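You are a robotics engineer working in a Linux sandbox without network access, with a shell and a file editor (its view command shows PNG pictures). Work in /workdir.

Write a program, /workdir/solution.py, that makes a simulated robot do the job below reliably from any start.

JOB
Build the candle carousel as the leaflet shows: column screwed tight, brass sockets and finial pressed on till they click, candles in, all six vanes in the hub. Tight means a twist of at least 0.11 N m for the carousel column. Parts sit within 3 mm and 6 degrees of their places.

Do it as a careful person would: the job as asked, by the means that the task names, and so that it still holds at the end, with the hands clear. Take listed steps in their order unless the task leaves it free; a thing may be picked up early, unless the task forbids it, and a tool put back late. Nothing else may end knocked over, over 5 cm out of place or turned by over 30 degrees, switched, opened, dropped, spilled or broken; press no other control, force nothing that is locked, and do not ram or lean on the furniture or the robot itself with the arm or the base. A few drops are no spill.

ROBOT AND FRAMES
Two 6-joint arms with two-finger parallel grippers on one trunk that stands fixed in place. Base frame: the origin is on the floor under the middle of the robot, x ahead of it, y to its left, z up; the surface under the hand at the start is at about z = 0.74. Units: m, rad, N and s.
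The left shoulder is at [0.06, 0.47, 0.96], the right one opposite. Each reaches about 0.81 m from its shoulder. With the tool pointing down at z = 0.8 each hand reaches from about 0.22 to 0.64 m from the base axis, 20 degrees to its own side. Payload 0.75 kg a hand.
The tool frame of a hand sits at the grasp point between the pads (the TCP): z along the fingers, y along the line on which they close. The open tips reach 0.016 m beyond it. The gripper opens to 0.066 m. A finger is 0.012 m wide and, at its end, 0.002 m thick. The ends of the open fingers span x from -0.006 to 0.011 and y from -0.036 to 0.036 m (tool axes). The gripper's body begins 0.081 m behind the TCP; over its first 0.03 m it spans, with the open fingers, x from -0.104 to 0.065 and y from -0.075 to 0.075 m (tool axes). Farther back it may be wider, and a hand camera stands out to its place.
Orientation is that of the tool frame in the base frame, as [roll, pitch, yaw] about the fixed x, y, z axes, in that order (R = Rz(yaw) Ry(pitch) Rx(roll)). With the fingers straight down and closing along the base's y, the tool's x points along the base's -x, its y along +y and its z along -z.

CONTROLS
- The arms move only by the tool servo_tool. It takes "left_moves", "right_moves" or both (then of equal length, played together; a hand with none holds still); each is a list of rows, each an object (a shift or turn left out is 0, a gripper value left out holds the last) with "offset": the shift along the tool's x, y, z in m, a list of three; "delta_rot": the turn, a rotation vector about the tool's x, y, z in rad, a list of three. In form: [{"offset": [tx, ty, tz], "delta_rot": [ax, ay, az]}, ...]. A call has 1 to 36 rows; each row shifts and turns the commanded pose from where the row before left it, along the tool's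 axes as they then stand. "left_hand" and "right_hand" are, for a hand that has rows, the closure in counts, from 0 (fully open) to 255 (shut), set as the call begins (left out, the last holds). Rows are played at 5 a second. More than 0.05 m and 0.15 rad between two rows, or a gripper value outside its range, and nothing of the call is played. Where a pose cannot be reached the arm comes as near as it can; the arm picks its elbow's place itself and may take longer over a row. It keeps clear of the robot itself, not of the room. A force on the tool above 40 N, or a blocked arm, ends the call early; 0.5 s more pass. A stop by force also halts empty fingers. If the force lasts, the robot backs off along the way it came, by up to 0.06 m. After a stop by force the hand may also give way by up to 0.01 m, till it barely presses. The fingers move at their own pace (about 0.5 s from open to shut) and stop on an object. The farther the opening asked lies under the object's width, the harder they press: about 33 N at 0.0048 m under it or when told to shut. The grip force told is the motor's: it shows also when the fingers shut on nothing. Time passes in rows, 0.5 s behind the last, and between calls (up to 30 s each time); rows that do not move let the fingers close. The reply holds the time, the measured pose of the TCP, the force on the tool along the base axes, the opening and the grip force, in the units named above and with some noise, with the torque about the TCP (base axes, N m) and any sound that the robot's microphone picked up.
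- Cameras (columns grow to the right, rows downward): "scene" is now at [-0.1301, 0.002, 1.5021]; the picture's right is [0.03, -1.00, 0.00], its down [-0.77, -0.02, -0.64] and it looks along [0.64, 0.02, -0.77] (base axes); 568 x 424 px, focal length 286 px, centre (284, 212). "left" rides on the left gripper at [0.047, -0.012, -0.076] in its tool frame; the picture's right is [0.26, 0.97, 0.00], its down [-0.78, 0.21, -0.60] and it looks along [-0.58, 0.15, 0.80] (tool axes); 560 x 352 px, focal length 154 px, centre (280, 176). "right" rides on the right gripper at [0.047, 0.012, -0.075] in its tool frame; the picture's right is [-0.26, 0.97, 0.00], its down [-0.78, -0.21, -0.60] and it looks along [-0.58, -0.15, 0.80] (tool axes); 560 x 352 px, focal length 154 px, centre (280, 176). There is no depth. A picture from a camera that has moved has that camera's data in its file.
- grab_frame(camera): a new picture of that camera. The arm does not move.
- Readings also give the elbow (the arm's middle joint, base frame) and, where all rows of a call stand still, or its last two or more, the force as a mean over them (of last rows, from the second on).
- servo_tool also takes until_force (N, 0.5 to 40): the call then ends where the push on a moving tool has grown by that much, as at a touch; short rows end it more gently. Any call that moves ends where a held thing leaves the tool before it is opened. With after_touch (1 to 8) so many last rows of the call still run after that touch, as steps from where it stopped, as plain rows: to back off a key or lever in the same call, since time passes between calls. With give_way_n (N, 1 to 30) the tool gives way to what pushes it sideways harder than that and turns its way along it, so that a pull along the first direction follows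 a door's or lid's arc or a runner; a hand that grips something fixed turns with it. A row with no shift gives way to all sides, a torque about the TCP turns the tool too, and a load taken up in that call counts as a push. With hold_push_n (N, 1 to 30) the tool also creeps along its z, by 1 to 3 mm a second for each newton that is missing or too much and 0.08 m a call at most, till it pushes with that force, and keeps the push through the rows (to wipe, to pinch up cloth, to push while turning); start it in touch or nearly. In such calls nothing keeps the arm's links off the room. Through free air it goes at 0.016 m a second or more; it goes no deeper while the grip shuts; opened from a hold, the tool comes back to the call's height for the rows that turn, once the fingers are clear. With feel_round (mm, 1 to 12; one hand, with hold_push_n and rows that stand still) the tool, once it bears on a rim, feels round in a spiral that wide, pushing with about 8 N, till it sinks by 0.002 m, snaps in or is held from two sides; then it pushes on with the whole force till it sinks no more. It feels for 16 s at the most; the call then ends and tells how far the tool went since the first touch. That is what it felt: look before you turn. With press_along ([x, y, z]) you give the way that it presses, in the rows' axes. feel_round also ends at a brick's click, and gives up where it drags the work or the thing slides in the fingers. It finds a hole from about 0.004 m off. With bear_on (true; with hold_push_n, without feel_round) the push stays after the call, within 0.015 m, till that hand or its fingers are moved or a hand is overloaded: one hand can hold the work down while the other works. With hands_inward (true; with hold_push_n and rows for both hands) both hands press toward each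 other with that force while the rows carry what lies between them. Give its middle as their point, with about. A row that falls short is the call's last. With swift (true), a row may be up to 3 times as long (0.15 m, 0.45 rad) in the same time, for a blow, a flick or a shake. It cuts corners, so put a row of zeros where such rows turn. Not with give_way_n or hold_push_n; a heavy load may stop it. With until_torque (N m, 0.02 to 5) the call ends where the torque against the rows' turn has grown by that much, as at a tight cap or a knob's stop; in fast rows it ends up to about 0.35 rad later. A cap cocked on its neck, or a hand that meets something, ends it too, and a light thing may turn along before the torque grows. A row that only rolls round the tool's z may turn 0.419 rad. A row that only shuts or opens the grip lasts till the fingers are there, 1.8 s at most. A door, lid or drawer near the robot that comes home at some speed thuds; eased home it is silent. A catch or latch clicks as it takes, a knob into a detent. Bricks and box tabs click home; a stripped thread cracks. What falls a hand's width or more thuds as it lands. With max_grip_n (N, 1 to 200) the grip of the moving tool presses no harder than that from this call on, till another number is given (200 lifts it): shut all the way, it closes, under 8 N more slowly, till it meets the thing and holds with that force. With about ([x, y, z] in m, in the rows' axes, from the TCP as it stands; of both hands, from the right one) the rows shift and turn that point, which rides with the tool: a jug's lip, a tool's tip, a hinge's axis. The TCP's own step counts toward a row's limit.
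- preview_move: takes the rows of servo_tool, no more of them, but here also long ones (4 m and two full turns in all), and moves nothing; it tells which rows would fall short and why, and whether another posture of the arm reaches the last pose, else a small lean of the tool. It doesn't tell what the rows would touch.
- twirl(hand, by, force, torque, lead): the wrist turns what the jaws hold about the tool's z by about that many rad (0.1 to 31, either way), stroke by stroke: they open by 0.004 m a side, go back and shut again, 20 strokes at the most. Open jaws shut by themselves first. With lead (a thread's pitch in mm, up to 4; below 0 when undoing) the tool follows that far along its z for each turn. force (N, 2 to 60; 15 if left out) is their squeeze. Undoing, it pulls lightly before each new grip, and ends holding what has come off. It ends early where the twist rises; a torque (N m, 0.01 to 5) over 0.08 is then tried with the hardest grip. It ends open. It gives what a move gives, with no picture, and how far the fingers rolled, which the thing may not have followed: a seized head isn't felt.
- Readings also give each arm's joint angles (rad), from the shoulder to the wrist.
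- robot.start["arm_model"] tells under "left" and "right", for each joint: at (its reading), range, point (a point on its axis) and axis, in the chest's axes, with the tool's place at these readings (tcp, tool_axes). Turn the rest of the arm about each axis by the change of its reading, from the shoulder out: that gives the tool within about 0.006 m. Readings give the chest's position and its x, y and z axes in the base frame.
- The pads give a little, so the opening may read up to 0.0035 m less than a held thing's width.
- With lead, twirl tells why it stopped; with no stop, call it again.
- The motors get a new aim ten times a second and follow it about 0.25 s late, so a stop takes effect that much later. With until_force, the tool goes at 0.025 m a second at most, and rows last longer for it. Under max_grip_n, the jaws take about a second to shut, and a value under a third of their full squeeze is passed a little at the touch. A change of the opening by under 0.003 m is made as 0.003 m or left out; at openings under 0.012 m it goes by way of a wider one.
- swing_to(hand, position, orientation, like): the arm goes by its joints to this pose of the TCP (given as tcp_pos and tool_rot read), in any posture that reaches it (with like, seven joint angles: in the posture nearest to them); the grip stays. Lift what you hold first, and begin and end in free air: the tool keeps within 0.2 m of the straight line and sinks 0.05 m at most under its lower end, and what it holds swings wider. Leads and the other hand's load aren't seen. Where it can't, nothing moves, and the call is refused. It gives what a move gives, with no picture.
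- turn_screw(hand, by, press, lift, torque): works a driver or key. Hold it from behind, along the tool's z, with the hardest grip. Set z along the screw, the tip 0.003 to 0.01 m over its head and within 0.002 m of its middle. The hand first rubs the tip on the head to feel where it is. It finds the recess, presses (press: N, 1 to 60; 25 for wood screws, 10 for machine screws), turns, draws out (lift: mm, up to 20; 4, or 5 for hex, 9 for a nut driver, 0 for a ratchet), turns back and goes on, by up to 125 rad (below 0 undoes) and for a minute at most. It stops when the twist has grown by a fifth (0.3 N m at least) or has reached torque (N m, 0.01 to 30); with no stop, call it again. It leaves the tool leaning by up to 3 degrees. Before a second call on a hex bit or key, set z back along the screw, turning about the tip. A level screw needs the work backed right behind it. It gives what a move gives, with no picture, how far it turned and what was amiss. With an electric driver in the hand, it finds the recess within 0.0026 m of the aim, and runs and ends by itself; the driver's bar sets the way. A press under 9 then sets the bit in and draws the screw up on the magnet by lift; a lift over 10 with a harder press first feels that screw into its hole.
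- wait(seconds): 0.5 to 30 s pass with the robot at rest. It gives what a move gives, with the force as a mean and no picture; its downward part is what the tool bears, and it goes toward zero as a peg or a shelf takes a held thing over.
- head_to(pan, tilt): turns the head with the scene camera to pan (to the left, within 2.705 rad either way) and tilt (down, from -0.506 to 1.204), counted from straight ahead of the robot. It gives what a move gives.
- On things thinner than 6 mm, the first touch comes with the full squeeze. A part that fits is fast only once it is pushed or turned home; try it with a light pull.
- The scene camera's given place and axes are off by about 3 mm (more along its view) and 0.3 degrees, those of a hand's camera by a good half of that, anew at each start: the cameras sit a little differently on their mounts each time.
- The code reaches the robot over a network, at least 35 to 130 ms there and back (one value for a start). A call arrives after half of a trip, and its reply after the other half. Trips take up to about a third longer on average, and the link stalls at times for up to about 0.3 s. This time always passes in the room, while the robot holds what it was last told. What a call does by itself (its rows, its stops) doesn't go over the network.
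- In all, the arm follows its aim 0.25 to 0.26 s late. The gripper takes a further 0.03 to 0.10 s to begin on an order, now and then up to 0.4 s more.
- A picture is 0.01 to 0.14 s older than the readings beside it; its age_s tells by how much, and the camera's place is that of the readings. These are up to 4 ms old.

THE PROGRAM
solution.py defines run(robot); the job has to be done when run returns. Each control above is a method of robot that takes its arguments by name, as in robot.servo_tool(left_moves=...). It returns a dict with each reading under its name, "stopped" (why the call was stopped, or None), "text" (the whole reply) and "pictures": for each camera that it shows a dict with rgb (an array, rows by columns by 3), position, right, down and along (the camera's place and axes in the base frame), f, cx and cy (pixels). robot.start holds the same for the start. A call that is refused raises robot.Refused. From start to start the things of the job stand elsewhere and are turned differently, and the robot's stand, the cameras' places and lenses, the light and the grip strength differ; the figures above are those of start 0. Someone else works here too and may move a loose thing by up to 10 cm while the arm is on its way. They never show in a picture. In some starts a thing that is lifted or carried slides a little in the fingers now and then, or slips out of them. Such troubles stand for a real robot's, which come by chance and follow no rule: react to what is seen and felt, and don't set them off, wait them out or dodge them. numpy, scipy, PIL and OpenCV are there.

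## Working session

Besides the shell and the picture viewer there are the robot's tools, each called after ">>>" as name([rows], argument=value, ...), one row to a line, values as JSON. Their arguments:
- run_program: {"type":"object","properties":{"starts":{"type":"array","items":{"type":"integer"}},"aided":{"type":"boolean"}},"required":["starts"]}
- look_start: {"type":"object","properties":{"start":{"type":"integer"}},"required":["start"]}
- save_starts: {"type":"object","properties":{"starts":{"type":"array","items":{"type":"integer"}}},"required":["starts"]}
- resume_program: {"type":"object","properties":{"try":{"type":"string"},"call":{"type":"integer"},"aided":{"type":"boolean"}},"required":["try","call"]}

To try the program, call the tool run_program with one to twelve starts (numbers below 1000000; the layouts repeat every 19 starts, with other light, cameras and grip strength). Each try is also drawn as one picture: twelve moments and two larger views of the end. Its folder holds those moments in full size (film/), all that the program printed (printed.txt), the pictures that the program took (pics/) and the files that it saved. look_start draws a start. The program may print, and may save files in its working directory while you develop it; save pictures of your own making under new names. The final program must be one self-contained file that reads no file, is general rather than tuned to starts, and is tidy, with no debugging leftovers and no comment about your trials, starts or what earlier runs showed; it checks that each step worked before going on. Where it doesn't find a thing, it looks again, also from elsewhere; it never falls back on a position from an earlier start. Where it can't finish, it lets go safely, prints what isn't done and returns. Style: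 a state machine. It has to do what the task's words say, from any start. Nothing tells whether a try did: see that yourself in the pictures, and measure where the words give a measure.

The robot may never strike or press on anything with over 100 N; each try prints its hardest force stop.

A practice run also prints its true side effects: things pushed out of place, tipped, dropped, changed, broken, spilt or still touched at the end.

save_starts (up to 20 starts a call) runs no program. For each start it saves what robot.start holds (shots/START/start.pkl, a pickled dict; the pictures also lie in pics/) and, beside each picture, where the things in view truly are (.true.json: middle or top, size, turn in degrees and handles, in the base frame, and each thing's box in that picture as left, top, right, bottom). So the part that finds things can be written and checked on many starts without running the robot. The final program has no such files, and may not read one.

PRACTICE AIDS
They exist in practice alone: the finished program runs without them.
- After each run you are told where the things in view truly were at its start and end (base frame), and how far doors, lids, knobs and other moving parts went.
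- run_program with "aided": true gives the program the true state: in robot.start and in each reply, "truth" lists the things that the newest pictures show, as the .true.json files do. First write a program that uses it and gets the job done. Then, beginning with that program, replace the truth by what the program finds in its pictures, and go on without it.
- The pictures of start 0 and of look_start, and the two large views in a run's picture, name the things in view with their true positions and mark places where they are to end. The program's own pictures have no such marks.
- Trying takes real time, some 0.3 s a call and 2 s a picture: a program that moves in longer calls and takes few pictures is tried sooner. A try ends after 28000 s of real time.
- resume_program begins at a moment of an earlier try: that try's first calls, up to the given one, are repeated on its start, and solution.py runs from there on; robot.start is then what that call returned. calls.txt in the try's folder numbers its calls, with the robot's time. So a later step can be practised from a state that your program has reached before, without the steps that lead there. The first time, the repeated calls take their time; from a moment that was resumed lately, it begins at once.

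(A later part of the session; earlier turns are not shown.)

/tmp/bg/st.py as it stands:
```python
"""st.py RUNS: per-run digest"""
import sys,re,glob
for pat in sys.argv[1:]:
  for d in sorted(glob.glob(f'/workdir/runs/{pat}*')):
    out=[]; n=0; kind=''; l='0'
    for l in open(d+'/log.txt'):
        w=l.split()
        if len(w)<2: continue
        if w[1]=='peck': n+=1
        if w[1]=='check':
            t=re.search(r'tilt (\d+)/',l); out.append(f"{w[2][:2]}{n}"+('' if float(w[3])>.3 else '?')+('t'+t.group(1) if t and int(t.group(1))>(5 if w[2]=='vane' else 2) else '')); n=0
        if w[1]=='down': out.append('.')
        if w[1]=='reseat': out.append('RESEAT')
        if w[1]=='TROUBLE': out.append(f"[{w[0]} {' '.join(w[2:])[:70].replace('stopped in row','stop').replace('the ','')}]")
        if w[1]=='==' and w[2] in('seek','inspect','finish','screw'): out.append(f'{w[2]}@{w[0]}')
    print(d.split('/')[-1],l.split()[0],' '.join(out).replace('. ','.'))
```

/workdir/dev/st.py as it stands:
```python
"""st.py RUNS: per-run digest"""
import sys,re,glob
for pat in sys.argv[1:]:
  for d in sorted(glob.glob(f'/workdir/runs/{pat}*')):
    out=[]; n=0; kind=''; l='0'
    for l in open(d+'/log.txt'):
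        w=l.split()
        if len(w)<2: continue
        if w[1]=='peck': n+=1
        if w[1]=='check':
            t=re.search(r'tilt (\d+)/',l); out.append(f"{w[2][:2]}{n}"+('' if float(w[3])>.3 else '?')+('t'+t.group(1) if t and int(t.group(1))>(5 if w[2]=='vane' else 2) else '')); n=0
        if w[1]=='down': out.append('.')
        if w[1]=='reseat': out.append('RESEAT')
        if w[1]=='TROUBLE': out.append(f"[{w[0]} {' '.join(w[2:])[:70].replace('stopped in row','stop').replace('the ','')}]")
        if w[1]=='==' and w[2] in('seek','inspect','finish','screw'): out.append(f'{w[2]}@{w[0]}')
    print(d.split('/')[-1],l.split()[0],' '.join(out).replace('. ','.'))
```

>>> run_program(starts=[57,73,74,75,78,80,81,83], aided=true)

```text
start 57: the program ran to its end; ended at 3362 s after 1947 calls; force stops 0; side effects: none; picture: runs/050_start57/film.png
truly, at the start (base frame, m): carousel foot middle [0.553, 0.13, 0.766], turned -90.0 degrees; chime candle middle [0.393, -0.2, 0.79], turned -90.0 degrees; chime candle middle [0.463, -0.2, 0.79], turned -90.0 degrees; chime candle middle [0.533, -0.2, 0.79], turned -90.0 degrees; chime candle middle [0.603, -0.2, 0.79], turned -90.0 degrees; fan hub middle [0.371, 0.096, 0.761], turned -13.0 degrees; fan vane middle [0.365, 0.188, 0.753], turned 10.0 degrees; fan vane middle [0.413, 0.375, 0.764], turned 0.0 degrees; fan vane middle [0.413, 0.3, 0.764], turned 0.0 degrees; fan vane middle [0.568, 0.45, 0.764], turned 0.0 degrees; fan vane middle [0.568, 0.375, 0.764], turned 0.0 degrees; fan vane middle [0.568, 0.3, 0.764], turned 0.0 degrees; carousel column middle [0.429, -0.077, 0.765], turned -164.0 degrees; candle socket middle [0.359, -0.102, 0.763], turned -11.0 degrees; candle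 socket middle [0.314, -0.26, 0.753], turned -86.0 degrees; candle socket middle [0.564, -0.066, 0.763], turned 2.0 degrees
truly, at the end (base frame, m): carousel foot middle [0.413, 0.151, 0.766], turned -170.0 degrees; chime candle middle [0.463, 0.115, 0.819], turned 20.0 degrees; chime candle middle [0.377, 0.1, 0.819], turned -46.0 degrees; chime candle middle [0.448, 0.201, 0.819], turned 77.0 degrees; chime candle middle [0.362, 0.186, 0.819], turned 173.0 degrees; fan hub middle [0.413, 0.151, 0.919], turned -25.0 degrees; fan vane middle [0.473, 0.123, 0.927], turned -25.0 degrees; fan vane middle [0.359, 0.112, 0.93], turned -145.0 degrees; fan vane middle [0.419, 0.085, 0.928], turned -85.0 degrees; fan vane middle [0.407, 0.217, 0.929], turned 95.0 degrees; fan vane middle [0.382, 0.208, 0.779], turned 87.0 degrees; fan vane middle [0.467, 0.189, 0.927], turned 35.0 degrees; carousel column middle [0.413, 0.151, 0.86], turned 36.0 degrees; candle socket middle [0.463, 0.115, 0.781], turned -46.0 degrees; candle socket middle [0.362, 0.186, 0.782], turned -97.0 degrees; candle socket middle [0.377, 0.1, 0.781], turned 76.0 degrees
set_down: stopped in row 8 (left hand): the held thing left the tool; the commanded pose is now the measured one
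choose: no way to take a vane
choose: no way to take a vane
choose: no way to take a vane
choose: no way to take a vane
choose: no way to take a vane
choose: no way to take a vane
choose: no way to take a vane
choose: no way to take a vane
choose: no way to take a vane
choose: no way to take a vane
choose: no way to take a vane
choose: no way to take a vane
Not done or not sure: vane, finial
calls 1947 4976s cpu 1272s

start 73: the program ran to its end; ended at 3429 s after 2164 calls; force stops 0; side effects: none; picture: runs/050_start73/film.png
truly, at the start (base frame, m): carousel foot middle [0.498, 0.042, 0.766], turned -89.0 degrees; chime candle middle [0.343, -0.29, 0.79], turned -89.0 degrees; chime candle middle [0.413, -0.289, 0.79], turned -89.0 degrees; chime candle middle [0.483, -0.288, 0.79], turned -89.0 degrees; chime candle middle [0.553, -0.287, 0.79], turned -89.0 degrees; fan hub middle [0.587, -0.335, 0.761], turned -88.0 degrees; fan vane middle [0.329, 0.431, 0.751], turned -80.0 degrees; fan vane middle [0.354, 0.285, 0.764], turned 1.0 degrees; fan vane middle [0.356, 0.21, 0.764], turned 1.0 degrees; fan vane middle [0.532, 0.4, 0.753], turned -57.0 degrees; fan vane middle [0.509, 0.287, 0.764], turned 1.0 degrees; fan vane middle [0.511, 0.212, 0.764], turned 1.0 degrees; carousel column middle [0.582, -0.215, 0.764], turned -92.0 degrees; candle socket middle [0.363, -0.137, 0.763], turned -63.0 degrees; candle socket middle [0.599, -0.259, 0.763], turned -44.0 degrees; candle socket middle [0.346, 0.013, 0.763], turned 137.0 degrees
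truly, at the end (base frame, m): carousel foot middle [0.359, -0.138, 0.766], turned 67.0 degrees; chime candle middle [0.417, -0.116, 0.819], turned 179.0 degrees; chime candle middle [0.302, -0.161, 0.819], turned -39.0 degrees; fan hub middle [0.359, -0.138, 0.919], turned 32.0 degrees; fan vane middle [0.303, -0.173, 0.928], turned -148.0 degrees; fan vane middle [0.418, -0.17, 0.928], turned -28.0 degrees; fan vane middle [0.416, -0.103, 0.928], turned 32.0 degrees; fan vane middle [0.361, -0.204, 0.928], turned -88.0 degrees; fan vane middle [0.301, -0.106, 0.928], turned 152.0 degrees; fan vane middle [0.358, -0.072, 0.928], turned 92.0 degrees; carousel column middle [0.359, -0.138, 0.86], turned -163.0 degrees; candle socket middle [0.417, -0.116, 0.781], turned -174.0 degrees; candle socket middle [0.382, -0.196, 0.781], turned -105.0 degrees; candle socket middle [0.337, -0.081, 0.781], turned 138.0 degrees; candle socket middle [0.302, -0.161, 0.781], turned 179.0 degrees; brass finial middle [0.359, -0.138, 0.955], turned -135.0 degrees
mount: stopped in row 5 (left hand): the held thing left the tool; the commanded pose is now the measured one
mount: stopped in row 14 (right hand): the held thing left the tool; the commanded pose is now the measured one
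grasp: the fingers did not close on the vane as meant
reseat: stopped in row 2 (right hand): the held thing left the tool; the commanded pose is now the measured one
The carousel is built.
calls 2164 4587s cpu 427s

start 74: the program ran to its end; ended at 2219 s after 1470 calls; force stops 0; side effects: none; picture: runs/050_start74/film.png
truly, at the start (base frame, m): carousel foot middle [0.503, -0.02, 0.766], turned -90.0 degrees; chime candle middle [0.343, -0.35, 0.79], turned -90.0 degrees; chime candle middle [0.413, -0.35, 0.79], turned -90.0 degrees; chime candle middle [0.483, -0.35, 0.79], turned -90.0 degrees; chime candle middle [0.553, -0.35, 0.79], turned -90.0 degrees; fan hub middle [0.307, -0.16, 0.761], turned 74.0 degrees; fan vane middle [0.346, 0.362, 0.757], turned -62.0 degrees; fan vane middle [0.363, 0.225, 0.764], turned 0.0 degrees; fan vane middle [0.363, 0.15, 0.764], turned 0.0 degrees; fan vane middle [0.518, 0.3, 0.764], turned 0.0 degrees; fan vane middle [0.274, 0.168, 0.749], turned -94.0 degrees; fan vane middle [0.518, 0.15, 0.764], turned 0.0 degrees; carousel column middle [0.376, 0.079, 0.764], turned -39.0 degrees; candle socket middle [0.275, -0.386, 0.754], turned -55.0 degrees; candle socket middle [0.272, 0.042, 0.753], turned -131.0 degrees; candle socket middle [0.64, -0.325, 0.753], turned -108.0 degrees
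truly, at the end (base frame, m): carousel foot middle [0.454, -0.21, 0.766], turned -88.0 degrees; chime candle middle [0.412, -0.256, 0.819], turned 81.0 degrees; chime candle middle [0.496, -0.164, 0.819], turned -85.0 degrees; chime candle middle [0.409, -0.168, 0.819], turned 55.0 degrees; fan hub middle [0.454, -0.21, 0.919], turned 61.0 degrees; fan vane middle [0.421, -0.268, 0.928], turned -119.0 degrees; fan vane middle [0.42, -0.153, 0.928], turned 121.0 degrees; fan vane middle [0.52, -0.209, 0.928], turned 1.0 degrees; fan vane middle [0.387, -0.21, 0.928], turned -179.0 degrees; fan vane middle [0.488, -0.267, 0.928], turned -59.0 degrees; fan vane middle [0.486, -0.152, 0.928], turned 61.0 degrees; carousel column middle [0.454, -0.21, 0.86], turned 82.0 degrees; candle socket middle [0.408, -0.168, 0.782], turned -142.0 degrees; candle socket middle [0.412, -0.255, 0.781], turned 56.0 degrees; candle socket middle [0.496, -0.164, 0.781], turned 85.0 degrees; brass finial middle [0.454, -0.21, 0.955], turned -69.0 degrees
The carousel is built.
calls 1470 3153s cpu 267s

start 75: the program ran to its end; ended at 2342 s after 1549 calls; force stops 0; side effects: none; picture: runs/050_start75/film.png
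truly, at the start (base frame, m): carousel foot middle [0.503, 0.08, 0.766], turned -90.0 degrees; chime candle middle [0.343, -0.25, 0.79], turned -90.0 degrees; chime candle middle [0.413, -0.25, 0.79], turned -90.0 degrees; chime candle middle [0.483, -0.25, 0.79], turned -90.0 degrees; chime candle middle [0.553, -0.25, 0.79], turned -90.0 degrees; fan hub middle [0.525, -0.143, 0.761], turned -17.0 degrees; fan vane middle [0.383, 0.484, 0.751], turned -6.0 degrees; fan vane middle [0.363, 0.325, 0.764], turned 0.0 degrees; fan vane middle [0.287, 0.235, 0.751], turned -64.0 degrees; fan vane middle [0.518, 0.4, 0.764], turned 0.0 degrees; fan vane middle [0.518, 0.325, 0.764], turned 0.0 degrees; fan vane middle [0.619, 0.235, 0.751], turned -109.0 degrees; carousel column middle [0.521, 0.216, 0.767], turned 40.0 degrees; candle socket middle [0.521, -0.302, 0.763], turned -47.0 degrees; candle socket middle [0.594, -0.278, 0.763], turned -49.0 degrees; candle socket middle [0.62, -0.181, 0.754], turned 142.0 degrees
truly, at the end (base frame, m): carousel foot middle [0.404, 0.102, 0.766], turned 134.0 degrees; chime candle middle [0.466, 0.101, 0.819], turned 42.0 degrees; chime candle middle [0.403, 0.041, 0.819], turned -49.0 degrees; chime candle middle [0.342, 0.103, 0.819], turned -127.0 degrees; chime candle middle [0.405, 0.164, 0.819], turned 60.0 degrees; fan hub middle [0.404, 0.103, 0.919], turned 73.0 degrees; fan vane middle [0.359, 0.151, 0.928], turned 133.0 degrees; fan vane middle [0.449, 0.054, 0.928], turned -47.0 degrees; fan vane middle [0.384, 0.039, 0.928], turned -107.0 degrees; fan vane middle [0.424, 0.166, 0.928], turned 73.0 degrees; fan vane middle [0.469, 0.117, 0.928], turned 13.0 degrees; fan vane middle [0.339, 0.088, 0.928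], turned -167.0 degrees; carousel column middle [0.404, 0.102, 0.86], turned -101.0 degrees; candle socket middle [0.342, 0.103, 0.781], turned -68.0 degrees; candle socket middle [0.405, 0.164, 0.781], turned -157.0 degrees; candle socket middle [0.403, 0.04, 0.782], turned -129.0 degrees
grasp: the fingers did not close on the vane as meant
lift: stopped in row 5 (left hand): the held thing left the tool; the commanded pose is now the measured one
The carousel is built.
calls 1549 3589s cpu 300s

start 78: the program ran to its end; ended at 2509 s after 1586 calls; force stops 0; side effects: none; picture: runs/050_start78/film.png
truly, at the start (base frame, m): carousel foot middle [0.503, 0.044, 0.766], turned -90.0 degrees; chime candle middle [0.342, -0.285, 0.79], turned -90.0 degrees; chime candle middle [0.412, -0.285, 0.79], turned -90.0 degrees; chime candle middle [0.482, -0.285, 0.79], turned -90.0 degrees; chime candle middle [0.552, -0.286, 0.79], turned -90.0 degrees; fan hub middle [0.327, -0.056, 0.761], turned -5.0 degrees; fan vane middle [0.441, 0.498, 0.746], turned -10.0 degrees; fan vane middle [0.364, 0.29, 0.764], turned 0.0 degrees; fan vane middle [0.303, 0.138, 0.753], turned -37.0 degrees; fan vane middle [0.337, 0.418, 0.753], turned -154.0 degrees; fan vane middle [0.519, 0.289, 0.764], turned 0.0 degrees; fan vane middle [0.519, 0.214, 0.764], turned 0.0 degrees; carousel column middle [0.592, -0.082, 0.764], turned 150.0 degrees; candle socket middle [0.656, -0.231, 0.753], turned -114.0 degrees; candle socket middle [0.293, -0.129, 0.763], turned 177.0 degrees; candle socket middle [0.328, -0.184, 0.763], turned -109.0 degrees
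truly, at the end (base frame, m): carousel foot middle [0.414, -0.122, 0.766], turned -112.0 degrees; chime candle middle [0.389, -0.065, 0.819], turned -68.0 degrees; chime candle middle [0.357, -0.146, 0.819], turned -46.0 degrees; fan hub middle [0.414, -0.122, 0.919], turned -50.0 degrees; fan vane middle [0.349, -0.133, 0.928], turned -170.0 degrees; fan vane middle [0.371, -0.071, 0.928], turned 130.0 degrees; fan vane middle [0.437, -0.06, 0.928], turned 70.0 degrees; fan vane middle [0.392, -0.184, 0.928], turned -110.0 degrees; fan vane middle [0.457, -0.172, 0.928], turned -50.0 degrees; fan vane middle [0.479, -0.11, 0.928], turned 10.0 degrees; carousel column middle [0.414, -0.122, 0.86], turned 71.0 degrees; candle socket middle [0.357, -0.146, 0.781], turned 82.0 degrees; candle socket middle [0.471, -0.097, 0.781], turned 62.0 degrees; candle socket middle [0.39, -0.065, 0.781], turned -118.0 degrees; brass finial middle [0.414, -0.122, 0.955], turned 59.0 degrees; lavender pane middle [0.603, 0.57, 0.807], turned -90.0 degrees
grasp: the hand has met something
set_down: there is no clear way
set_down: there is no clear way
The carousel is built.
calls 1586 3828s cpu 379s

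start 80: the program ran to its end; ended at 2283 s after 1551 calls; force stops 0; side effects: none; picture: runs/050_start80/film.png
truly, at the start (base frame, m): carousel foot middle [0.603, 0.18, 0.766], turned -90.0 degrees; chime candle middle [0.443, -0.15, 0.79], turned -90.0 degrees; chime candle middle [0.513, -0.15, 0.79], turned -90.0 degrees; chime candle middle [0.583, -0.15, 0.79], turned -90.0 degrees; chime candle middle [0.653, -0.15, 0.79], turned -90.0 degrees; fan hub middle [0.487, -0.209, 0.761], turned 9.0 degrees; fan vane middle [0.443, 0.571, 0.751], turned -159.0 degrees; fan vane middle [0.368, 0.377, 0.749], turned -81.0 degrees; fan vane middle [0.463, 0.35, 0.764], turned 0.0 degrees; fan vane middle [0.645, 0.532, 0.753], turned -116.0 degrees; fan vane middle [0.618, 0.425, 0.764], turned 0.0 degrees; fan vane middle [0.618, 0.35, 0.764], turned 0.0 degrees; carousel column middle [0.375, 0.078, 0.761], turned 87.0 degrees; candle socket middle [0.407, 0.26, 0.763], turned 91.0 degrees; candle socket middle [0.524, 0.046, 0.763], turned -150.0 degrees; candle socket middle [0.657, -0.19, 0.763], turned 141.0 degrees
truly, at the end (base frame, m): carousel foot middle [0.472, 0.19, 0.766], turned 142.0 degrees; chime candle middle [0.533, 0.197, 0.819], turned 26.0 degrees; chime candle middle [0.479, 0.129, 0.819], turned 26.0 degrees; chime candle middle [0.464, 0.252, 0.819], turned 28.0 degrees; chime candle middle [0.41, 0.183, 0.819], turned -121.0 degrees; fan hub middle [0.472, 0.19, 0.919], turned 85.0 degrees; fan vane middle [0.412, 0.162, 0.928], turned -155.0 degrees; fan vane middle [0.532, 0.218, 0.928], turned 25.0 degrees; fan vane middle [0.526, 0.152, 0.928], turned -35.0 degrees; fan vane middle [0.417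, 0.228, 0.928], turned 145.0 degrees; fan vane middle [0.478, 0.256, 0.928], turned 85.0 degrees; fan vane middle [0.466, 0.124, 0.928], turned -95.0 degrees; carousel column middle [0.472, 0.19, 0.86], turned -43.0 degrees; candle socket middle [0.465, 0.252, 0.781], turned -143.0 degrees; candle socket middle [0.41, 0.183, 0.781], turned -33.0 degrees; candle socket middle [0.479, 0.129, 0.781], turned 31.0 degrees
The carousel is built.
calls 1551 3426s cpu 302s

start 81: the program ran to its end; ended at 2440 s after 1326 calls; force stops 0; side effects: none; picture: runs/050_start81/film.png
truly, at the start (base frame, m): carousel foot middle [0.553, 0.03, 0.766], turned -90.0 degrees; chime candle middle [0.393, -0.3, 0.79], turned -90.0 degrees; chime candle middle [0.463, -0.3, 0.79], turned -90.0 degrees; chime candle middle [0.533, -0.3, 0.79], turned -90.0 degrees; chime candle middle [0.603, -0.3, 0.79], turned -90.0 degrees; fan hub middle [0.517, -0.219, 0.761], turned 114.0 degrees; fan vane middle [0.413, 0.35, 0.764], turned 0.0 degrees; fan vane middle [0.413, 0.275, 0.764], turned 0.0 degrees; fan vane middle [0.358, 0.176, 0.756], turned 15.0 degrees; fan vane middle [0.565, 0.427, 0.75], turned -177.0 degrees; fan vane middle [0.412, 0.46, 0.746], turned 141.0 degrees; fan vane middle [0.568, 0.2, 0.764], turned 0.0 degrees; carousel column middle [0.34, -0.171, 0.762], turned 84.0 degrees; candle socket middle [0.307, 0.059, 0.753], turned -151.0 degrees; candle socket middle [0.657, -0.377, 0.753], turned 171.0 degrees; candle socket middle [0.559, -0.132, 0.763], turned -15.0 degrees
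truly, at the end (base frame, m): carousel foot middle [0.411, -0.162, 0.766], turned 28.0 degrees; chime candle middle [0.393, -0.3, 0.79], turned -90.0 degrees; chime candle middle [0.463, -0.3, 0.79], turned -90.0 degrees; chime candle middle [0.533, -0.3, 0.79], turned -90.0 degrees; chime candle middle [0.603, -0.3, 0.79], turned -90.0 degrees; fan hub middle [0.57, -0.214, 0.761], turned 57.0 degrees; fan vane middle [0.413, 0.35, 0.764], turned 0.0 degrees; fan vane middle [0.413, 0.275, 0.764], turned 0.0 degrees; fan vane middle [0.359, 0.174, 0.756], turned 14.0 degrees; fan vane middle [0.565, 0.428, 0.75], turned 180.0 degrees; fan vane middle [0.412, 0.46, 0.746], turned 141.0 degrees; fan vane middle [0.568, 0.2, 0.764], turned 0.0 degrees; carousel column middle [0.411, -0.162, 0.86], turned 56.0 degrees; candle socket middle [0.351, -0.143, 0.782], turned 109.0 degrees; candle socket middle [0.447, 0.218, 0.763], turned -69.0 degrees; candle socket middle [0.429, -0.102, 0.782], turned -66.0 degrees
mount: stopped in row 6 (right hand): the held thing left the tool; the commanded pose is now the measured one
lift: stopped in row 6 (left hand): the held thing left the tool; the commanded pose is now the measured one
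Not done or not sure: socket, candle, candle, candle, candle, hub, vane, vane, vane, vane, vane, vane, finial
calls 1326 3602s cpu 722s

start 83: the program ran to its end; ended at 3392 s after 2314 calls; force stops 0; side effects: none; picture: runs/050_start83/film.png
truly, at the start (base frame, m): carousel foot middle [0.553, 0.03, 0.766], turned -90.0 degrees; chime candle middle [0.393, -0.3, 0.79], turned -90.0 degrees; chime candle middle [0.463, -0.3, 0.79], turned -90.0 degrees; chime candle middle [0.533, -0.3, 0.79], turned -90.0 degrees; chime candle middle [0.603, -0.3, 0.79], turned -90.0 degrees; fan hub middle [0.33, -0.373, 0.757], turned 147.0 degrees; fan vane middle [0.342, 0.387, 0.751], turned 30.0 degrees; fan vane middle [0.478, 0.481, 0.746], turned 14.0 degrees; fan vane middle [0.363, 0.126, 0.753], turned -37.0 degrees; fan vane middle [0.568, 0.35, 0.764], turned 0.0 degrees; fan vane middle [0.731, 0.292, 0.746], turned 140.0 degrees; fan vane middle [0.568, 0.2, 0.764], turned 0.0 degrees; carousel column middle [0.386, 0.017, 0.764], turned -176.0 degrees; candle socket middle [0.669, -0.209, 0.754], turned -70.0 degrees; candle socket middle [0.669, -0.328, 0.754], turned 119.0 degrees; candle socket middle [0.445, -0.118, 0.763], turned -89.0 degrees
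truly, at the end (base frame, m): carousel foot middle [0.414, -0.138, 0.766], turned 147.0 degrees; chime candle middle [0.475, -0.124, 0.819], turned 170.0 degrees; chime candle middle [0.401, -0.077, 0.819], turned -26.0 degrees; chime candle middle [0.427, -0.198, 0.819], turned 75.0 degrees; chime candle middle [0.353, -0.151, 0.819], turned -39.0 degrees; fan hub middle [0.414, -0.138, 0.919], turned -67.0 degrees; fan vane middle [0.44, -0.199, 0.929], turned -67.0 degrees; fan vane middle [0.349, -0.129, 0.93], turned 173.0 degrees; fan vane middle [0.454, -0.085, 0.927], turned 53.0 degrees; fan vane middle [0.389, -0.076, 0.928], turned 113.0 degrees; fan vane middle [0.406, 0.104, 0.757], turned 116.0 degrees; fan vane middle [0.48, -0.146, 0.928], turned -7.0 degrees; carousel column middle [0.414, -0.138, 0.86], turned -28.0 degrees; candle socket middle [0.427, -0.198, 0.781], turned 83.0 degrees; candle socket middle [0.353, -0.151, 0.781], turned -99.0 degrees; candle socket middle [0.475, -0.125, 0.781], turned 150.0 degrees
mount: stopped in row 5 (right hand): the held thing left the tool; the commanded pose is now the measured one
Not done or not sure: vane, finial
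calls 2314 4533s cpu 368s
```

```bash
cd /workdir/dev; python3 st.py 050 | cut -c1-1200; cat /tmp/s0.txt | awk '$1=="FAIL" || /NOWAY|RESITE|!/'; wc -l /tmp/s0.txt
```

```text
050_start57 1946 ...[229 stop 8 (left hand): held thing left tool; comman] seek@233 ..co1 screw@359 .so1 .so1 .so1 .so1 .ca1 .ca1 .ca1 .ca1 hu1 va1 va1 va1 va1 va1? seek@1397 va1 [1463 no way to take a vane] inspect@1466 [1478 no way to take a vane] inspect@1481 seek@1493 [1543 no way to take a vane] inspect@1546 [1558 no way to take a vane] inspect@1561 seek@1573 [1623 no way to take a vane] inspect@1626 [1638 no way to take a vane] inspect@1641 seek@1653 [1703 no way to take a vane] inspect@1706 [1719 no way to take a vane] inspect@1722 seek@1734 [1784 no way to take a vane] inspect@1787 [1799 no way to take a vane] inspect@1802 seek@1814 [1865 no way to take a vane] inspect@1868 [1880 no way to take a vane] inspect@1883 seek@1896
050_start73 2163 ....[190 stop 5 (left hand): held thing left tool; comman] inspect@194 seek@206 co1 screw@269 so1 so1 [511 stop 14 (right hand): held thing left tool; comm] inspect@515 seek@527 ..so1 .so1 ca1 ca1 ca1 ca1 hu1 .va1 .va4 .va1 va1 ............[1816 fingers did not close on vane as meant] inspect@1819 ..va1 .va1 .fi1 RESEAT [2113 stop 2 (right hand): held thing left tool; comma] inspect@2116 fi0 RESEAT fi0 inspect@2151 finish@2163
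050_start74 1469 ....co1 screw@216 .so1 so1 .so1 so1 ca1 ca1 ca1 ca1 hu1 .va1 .va1 ..va1 .va1 .va2 .va1 ..fi1 RESEAT fi0 inspect@1456 finish@1469
050_start75 1548 ..co1 screw@168 so1t9 .so1 .so1 .so1 .ca1 .ca1 .ca1 .ca1 hu1 va2 [1021 fingers did not close on vane as meant] inspect@1024 .va1 va4 .va3 va1 .va1 .[1452 stop 5 (left hand): held thing left tool; comman] inspect@1456 seek@1468 fi1 RESEAT fi0 inspect@1536 finish@1548
050_start78 1585 ....co1 screw@223 so1 so1 so1 .so1 ca1 RESEAT ca0 ca1 ca1 ca1 hu1 .va2 .va1 .va2 .va1 [1143 hand has met something] inspect@1146 .va2 ..va2 [1386 there is no clear way] [1390 there is no clear way] .inspect@1405 ..fi1 RESEAT fi0 inspect@1573 finish@1585
050_start80 1550 ...co1 screw@188 .so1 .so1 so1 .so1 .ca1 .ca1 .ca1 .ca1 .hu1 va1 va1 va1 va1 ..va1 .va3 .fi1 RESEAT fi0 inspect@1537 finish@1550
050_start81 1325 ...[159 stop 6 (right hand): held thing left tool; comma] inspect@163 seek@175 co1 screw@237 .so1 so1 .so1 .........................[1248 stop 6 (left hand): held thing left tool; comman] inspect@1252 seek@1265 ..
050_start83 2313 ....co1 screw@230 so1 so2 .so1 .[624 stop 5 (right hand): held thing left tool; comma] inspect@628 seek@640 .so1 ca1 ca1 ca1 ca1 hu1 .va1t6 RESEAT va0 .va2 ..va1 .va1 .va5 .......................
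ok   1113 104s 43 so^ so^ fo co [drop t91] co so [drop t0] [shoved so] so so so so ca ca [drop t90] ca> ca ca ca hu va> va va> va va> va [drop t36] va> va va> va va> va NOWAY va~ va> va [drop t36] va> va fi> fi 
FAIL 1152 296s 34 [shoved so] so^ fi^ fo co> [drop t91] co so so so> so so ca ca ca ca hu va> va [drop t36] va> va va> va va> va va> va va> va NOWAY NOWAY NOWAY NOWAY  END vane @[  77. -217.] t36 dfoot 124
53 /tmp/s0.txt
```

View /workdir/runs/050_start57/film.png

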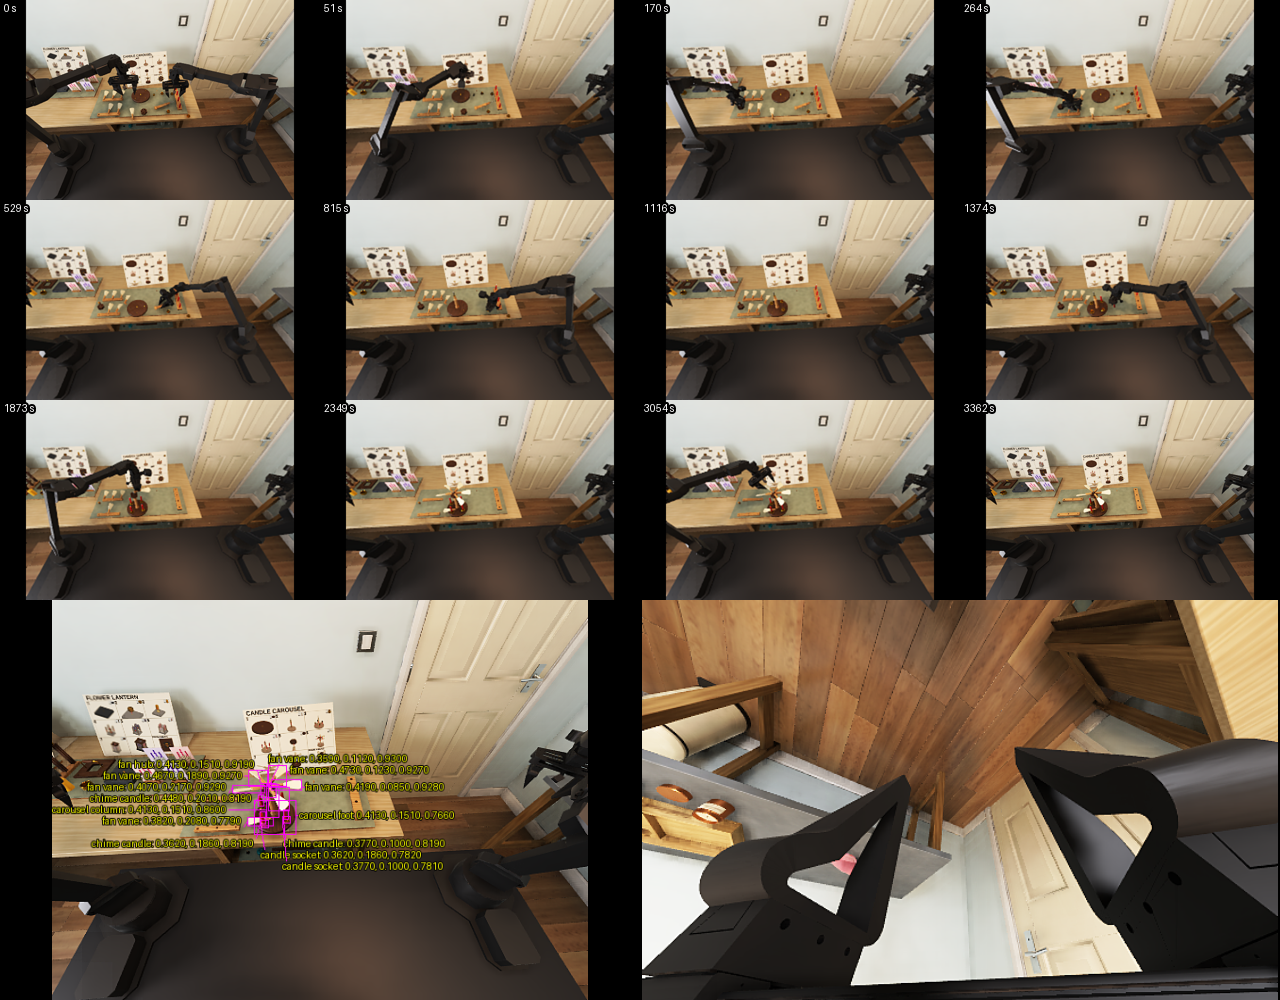

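```bash
cd /workdir/dev; cat lg.sh; ./lg.sh 050_start57 1335 1400 all | cut -c1-190 | grep -v "audit \(candle\|socket\)"; ls ../runs/050_start57/n | awk -F_ '$1>1340 && $1<1400'
```

```text
#!/bin/bash
# lg.sh RUN from to [all]
if [ -z "$4" ]; then X='^[0-9]* \(pins\|stroke\|slide\|press\|close\|== \|sunk\|shut\|peck\)'; else X='^zzz'; fi
awk -v a=$2 -v b=$3 '$1>=a && $1<=b' /workdir/runs/$1/log.txt | grep -v "$X" | sed 's/ r\[[^]]*\]//; s/stopped in row/stop/; s/the commanded pose.*//' | uniq | cut -c1-150
1337 == check vane 2950s
1341 built hub 0.64 75 d[0.6 -0.1 -0.2] TRUE d[-4.9 5.3 1.4] tilt 2/0 yaw -21/-81
1341 check vane 0.74 174 d[-0.6 -0.  0.9] TRUE d[-5.8 5.1 1.4] tilt 4/3 yaw -141/-141
1341 == choose vane 2954s
1341 plan vane 1.1 w9.8 L3@[21 245]t3(0.2) L3(0.2)
1341 == approach vane 2954s
1347 refit vane [(1.58)] d[-0.1 0.7 0.4]
1347 plan vane 0.1 w9.8 L3@[21 245]t3(-0.8) L3(0.2)
1347 == grasp vane 2965s
1352 close 0.76 0.71 d[-0.  0. -0.1]
1355 shut [-0.4 0.5 -0.3] width 8.9 9.8
1355 == lift vane 2975s
1360 lift [0.4 -0.6 43.2] [1.17 0.02 -3.18]
1361 held 0.5 53 d[-0.6 -0.2 4.1] w 8.9 TRUE d[-6.3 5.5 5.1] tilt 2/3 yaw 0/-0
1361 == mount vane 2991s
1367 held 0.35 53 d[0.3 0. -0.6] w 8.9 TRUE d[-5.2 4.2 2. ] tilt 6/4 yaw 99/99
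1367 built hub 0.6 191 d[0.1 -0.4 0.2] TRUE d[-5.  5.7 0.9] tilt 2/0 yaw -21/-80
1367 audit vane False 0.1 173 d[-1.2 0.8 -0.2] TRUE d[56.9 -17.4  2. ] tilt 3/3 yaw 39/100
1374 peck [0. 0.] [-0.1 0.3 -3.1] tool [-0.3 0. -0. ]
1376 slide 4.0 [0.8 0.3 7. ] [-3.5  3.46 2.48]
1378 sunk 7.0 [-6.22 6.53 4.58]
1378 == release vane 3034s
1381 == check vane 3043s
1385 built hub 0.6 57 d[0.1 -0.  0.5] TRUE d[-5.1 4.8 0.7] tilt 0/0 yaw -22/-81
1385 check vane 0.14 182 d[-0.  0.  1.2] TRUE d[56.8 -19.5  0.7] tilt 2/3 yaw 38/99
1397 mat 0.54 709 d[0.4 -0.1 -0. ]
1397 built foot 0.55 1112 d[-0.7 0.9 0. ] TRUE d[-4.4 4.8 1.3] tilt 0/0 yaw -170/-80
1397 built hub 0.62 341 d[0.2 -0.8 -0.4] TRUE d[-4.5 4.6 1.5] tilt 0/0 yaw -22/-83
1397 align vane 0.64 431 0.2
1397 audit vane True 0.62 394 d[-0.2 -0.4 1. ] TRUE d[-4.1 4.8 1.6] tilt 2/3 yaw -142/-142
1397 audit vane False 0.11 427 d[-0.5 -0.2 0.5] TRUE d[4.5 -60.7  1.6] tilt 2/3 yaw -142/158
1397 audit vane True 0.15 496 d[-0.5 1.3 -0.4] TRUE d[56.1 -19.8  1.6] tilt 2/3 yaw 38/98
1397 audit vane True 0.65 431 d[0.5 0.2 1.3] TRUE d[-4.9 5.5 1.6] tilt 2/3 yaw 38/38
1397 audit vane True 0.64 505 d[0.5 0. 0.5] TRUE d[-4.5 5.9 1.6] tilt 3/3 yaw -22/-22
1397 audit vane True 0.59 487 d[0.4 -0.9 1. ] TRUE d[-4.1 5.1 1.6] tilt 3/3 yaw -82/-82
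1397 == choose vane 3072s
1397 == seek vane 3072s
1341_built.jpg
1341_check.jpg
1347_refit.jpg
1352_close.jpg
1361_held.jpg
1367_built.jpg
1367_held.jpg
1385_built.jpg
1385_check.jpg
1397_audit.jpg
1397_built.jpg
```

```bash
cd /workdir/dev; grep -E " (plan|refit|down|shut|held) " ../runs/050_start81/log.txt | awk '$1>540 && $1<730' | cut -c1-190; echo; grep -E " (plan|refit|down|shut) " ../runs/050_start83/log.txt | awk '$1>1500 && $1<1780' | cut -c1-250
```

```text
541 held 0.65 78 d[-0.3 -0.  0.1] r[-0. -0. 0.] w 18.2 TRUE d[7. -2.  2.4] tilt 57/56
547 held 0.65 78 d[-0.  0.  0.1] r[0. -0. -0.] w 18.2 TRUE d[6.3 -1.4 2.2] tilt 1/0
570 plan socket NONE
570 plan socket ROUGH right 1.8 @[159.4 -407.3] open 37.7 lean 9.5 y [0.93 0.37 0.05]
576 refit socket [(1.48), (1.49)] d[-0.1 -0.1 -0.7] r[-0.2 -0.4 -0. ]
576 plan socket ROUGH right -0.4 @[159.2 -407.4] open 41.1 lean 12.1 y [0.92 0.38 0.03]
586 shut [-0.2 -1.1 -1. ] width 18.7 19.7
588 held 0.53 79 d[-0.3 -0.1 -0.2] r[-0. -0. 0.] w 18.7 TRUE d[4.2 -2.4 2.1] tilt 1/1
590 held 0.49 79 d[0. -0.1 -0.1] r[-0. -0. 0.] w 18.7 TRUE d[6.2 -1.8 2.4] tilt 2/1
595 down [-1.  0.1 -0.9]
598 plan socket NONE
598 plan socket ROUGH right 1.5 @[-82. -54.1] open 41.5 lean 21.8 y [0.04 1.  -0.02]
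604 refit socket [(1.5), (1.5)] d[-0.5 -0.3 -1.5] r[0.2 0.1 0. ]
604 plan socket ROUGH right -0.4 @[-82.5 -54.4] open 38.8 lean 22.0 y [-0.  1.  0.02]
612 shut [0.4 -0.6 -0.6] width 18.5 19.7
614 held 0.43 80 d[-0.2 -0.1 -0.3] r[-0. -0. 0.] w 18.5 TRUE d[6.6 -2.5 2. ] tilt 1/1
616 held 0.52 80 d[-0.1 -0.1 -0. ] r[-0. -0. 0.] w 18.5 TRUE d[5.9 -1.9 2.2] tilt 1/0
621 down [0.3 -3.4 -0. ]
624 plan socket NONE
624 plan socket ROUGH right 1.5 @[17.5 -276.5] open 39.2 lean 0.7 y [0.56 0.83 -0. ]
630 refit socket [(1.56), (1.58)] d[0.5 -0.3 -1.1] r[-0.3 -0.1 -0. ]
630 plan socket ROUGH right -0.5 @[18. -276.8] open 41.4 lean 1.8 y [0.59 0.81 0.04]
639 shut [0.1 -0.  0.6] width 18.7 19.7
641 held 0.5 85 d[-0.3 -0.1 -0. ] r[-0. -0. -0.] w 18.7 TRUE d[5.2 -2.2 2.2] tilt 1/0
643 held 0.6 86 d[0.4 -0.1 -0.1] r[-0. 0. -0.] w 18.5 TRUE d[6.2 -1.4 2.1] tilt 1/0
647 down [-0.7 -0.8 -1.3]
650 plan socket NONE
650 plan socket ROUGH right 1.5 @[-75.5 -44. ] open 41.2 lean 2.2 y [-0.84 0.54 0.04]
656 refit socket [(1.57), (1.57)] d[-0.  0.2 -1.2] r[0.4 -0.4 0. ]
656 plan socket ROUGH right -0.5 @[-75.6 -43.9] open 40.5 lean 2.9 y [-0.84 0.53 0.04]
666 shut [-0.2 -1. -1.3] width 18.5 19.7
668 held 0.61 74 d[-0.9 0. -0.3] r[-0. 0. 0.] w 18.5 TRUE d[6.2 -1.3 2.3] tilt 1/1
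670 held 0.65 74 d[-0.2 -0. -0. ] r[-0. -0. 0.] w 18.5 TRUE d[6.5 -1.7 2.3] tilt 1/0
675 down [0. -2.2 -0.6]
678 plan socket NONE
678 plan socket ROUGH left 1.5 @[-82. -46.9] open 41.5 lean 9.9 y [0.5  0.86 -0.01]
686 refit socket [(1.39), (1.38)] d[-0.9 -0.9 -1.2] r[-0.5 0.2 -0. ]
686 plan socket ROUGH left -0.5 @[-82.9 -47.8] open 39.9 lean 11.0 y [0.53 0.85 0.03]
699 shut [0.1 0.1 -1.5] width 18.2 19.7
701 held 0.36 81 d[-0.2 -0.1 0.2] r[-0. -0. 0.] w 18.2 TRUE d[4.6 -1.  2.6] tilt 1/1
703 held 0.33 81 d[-0.3 -0.  0.1] r[0. -0. -0.] w 18.2 TRUE d[8.7 -0.5 3.4] tilt 1/0
709 down [0.2 -0.9 -0.9]
712 plan socket NONE
712 plan socket ROUGH left 1.5 @[-42.4 181.1] open 39.5 lean 0.5 y [-0.86 -0.51 -0.01]
718 refit socket [(1.49), (1.49)] d[1.3 0.9 -0.9] r[-0. -0.3 -0. ]
718 plan socket ROUGH left -0.5 @[-41.2 182. ] open 41.6 lean 1.6 y [-0.87 -0.49 0.02]
726 shut [-0.4 0.9 -1.1] width 18.5 19.7
728 held 0.5 86 d[0.1 0.1 0.1] r[-0. -0. -0.] w 18.5 TRUE d[8.2 -2.3 1.7] tilt 0/0

1508 shut [-0.3 -0.2 0.8] width 9.5 11.5
1526 down [0.4 -0.7 -1.2]
1529 plan vane 10.8 w9.8 L31@[-52 272]t31(1.0) L49@[-68 31]t49(2.2) R51@[-68 31]t49(2.3) R13(0.3)
1535 refit vane [(0.72), (1.56)] d[10. -1.1 0.5] r[0.  4.4 -5. ]
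1535 plan vane 10.1 w9.8 L33@[-42 270]t35(0.2) L48@[-68 31]t49(2.2) R51@[-68 31]t49(2.3) R13(0.3)
1545 shut [-0.9 0.2 -0.4] width 9.0 9.8
1561 down [-1.2 -0.5 0.2]
1564 plan vane 3.4 w9.8 R51@[-70 31]t49(2.3) R13(0.3)
1573 refit vane [(1.39)] d[3.4 2.3 -3.1] r[-11.9 16.  -1.1]
1573 plan vane 10.9 w9.8 L30@[-66 33]t30(1.1) L49@[-68 31]t49(2.2) R51@[-68 31]t49(2.3) R13(0.3)
1583 shut [-0. -0.1 0.6] width 9.0 9.8
1599 down [-2.  0.3 0.6]
1602 plan vane 3.4 w9.8 R51@[-70 31]t49(2.3) R13(0.3)
1611 refit vane [(0.92), (1.32)] d[-0.2 -0.6 -2.8] r[-8.8 11.9 -2.8]
1611 plan vane 11.0 w9.8 R35@[-70 31]t35(1.3) R49@[-68 31]t49(2.1) R51@[-68 31]t49(2.3) R13(0.3)
1624 shut [0.3 0.7 1.3] width 9.0 9.8
1637 down [0.2 -0.5 -0.7]
1640 plan vane 3.4 w9.8 R51@[-68 31]t49(2.3) R13(0.3)
1646 refit vane [(1.02), (1.38)] d[-2.5 -3.2 -3.4] r[-8.8 13.3 -5.6]
1646 plan vane 11.0 w9.8 R33@[-71 27]t33(1.3) R49@[-68 31]t49(2.1) R51@[-68 31]t49(2.3) R13(0.3)
1660 shut [0.5 -1.2 0.1] width 8.7 9.8
1671 down [0.5 -1.7 -0.2]
1674 plan vane 3.4 w9.8 R51@[-68 29]t49(2.3) R13(0.3)
1680 refit vane [(1.02), (1.38)] d[-2.1 -3. -3.7] r[-9.3 14.4 -4.7]
1680 plan vane 10.9 w9.8 R32@[-70 26]t32(1.2) R49@[-68 31]t49(2.1) R51@[-68 31]t49(2.3) R13(0.3)
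1688 shut [-0.3 -0.5 -0.2] width 8.7 9.8
1701 down [0.4 -2. -2.2]
1704 plan vane 3.4 w9.8 R51@[-68 29]t49(2.3) R13(0.3)
1710 refit vane [(1.0), (1.41)] d[0.2 -0.8 -3.7] r[-11.3 16.3 -3.7]
1710 plan vane 10.9 w9.8 R30@[-68 28]t30(1.2) R49@[-68 31]t49(2.1) R51@[-68 31]t49(2.3) R13(0.3)
1718 shut [0.1 0. 0.4] width 8.7 9.8
1730 down [0.5 -2.1 -0.6]
1733 plan vane 3.4 w9.8 R51@[-68 29]t49(2.3) R13(0.3)
1739 refit vane [(0.99), (1.18)] d[3.3 0.8 -3.4] r[-9.6 13.4 -2.2]
1739 plan vane 11.0 w9.8 R33@[-65 30]t33(1.3) R49@[-68 31]t49(2.1) R51@[-68 31]t49(2.3) R13(0.3)
1747 shut [0.8 -0.3 0.6] width 9.0 9.8
1760 down [0.2 -1.6 -0.9]
1763 plan vane 3.4 w9.8 R51@[-68 29]t49(2.3) R13(0.3)
1769 refit vane [(1.0), (1.36)] d[-0.8 -1.8 -3.8] r[-10.9 16.5 -5.4]
1769 plan vane 11.0 w9.8 L30@[-69 28]t30(1.2) L49@[-68 31]t49(2.2) R51@[-68 31]t49(2.3) R13(0.3)
```

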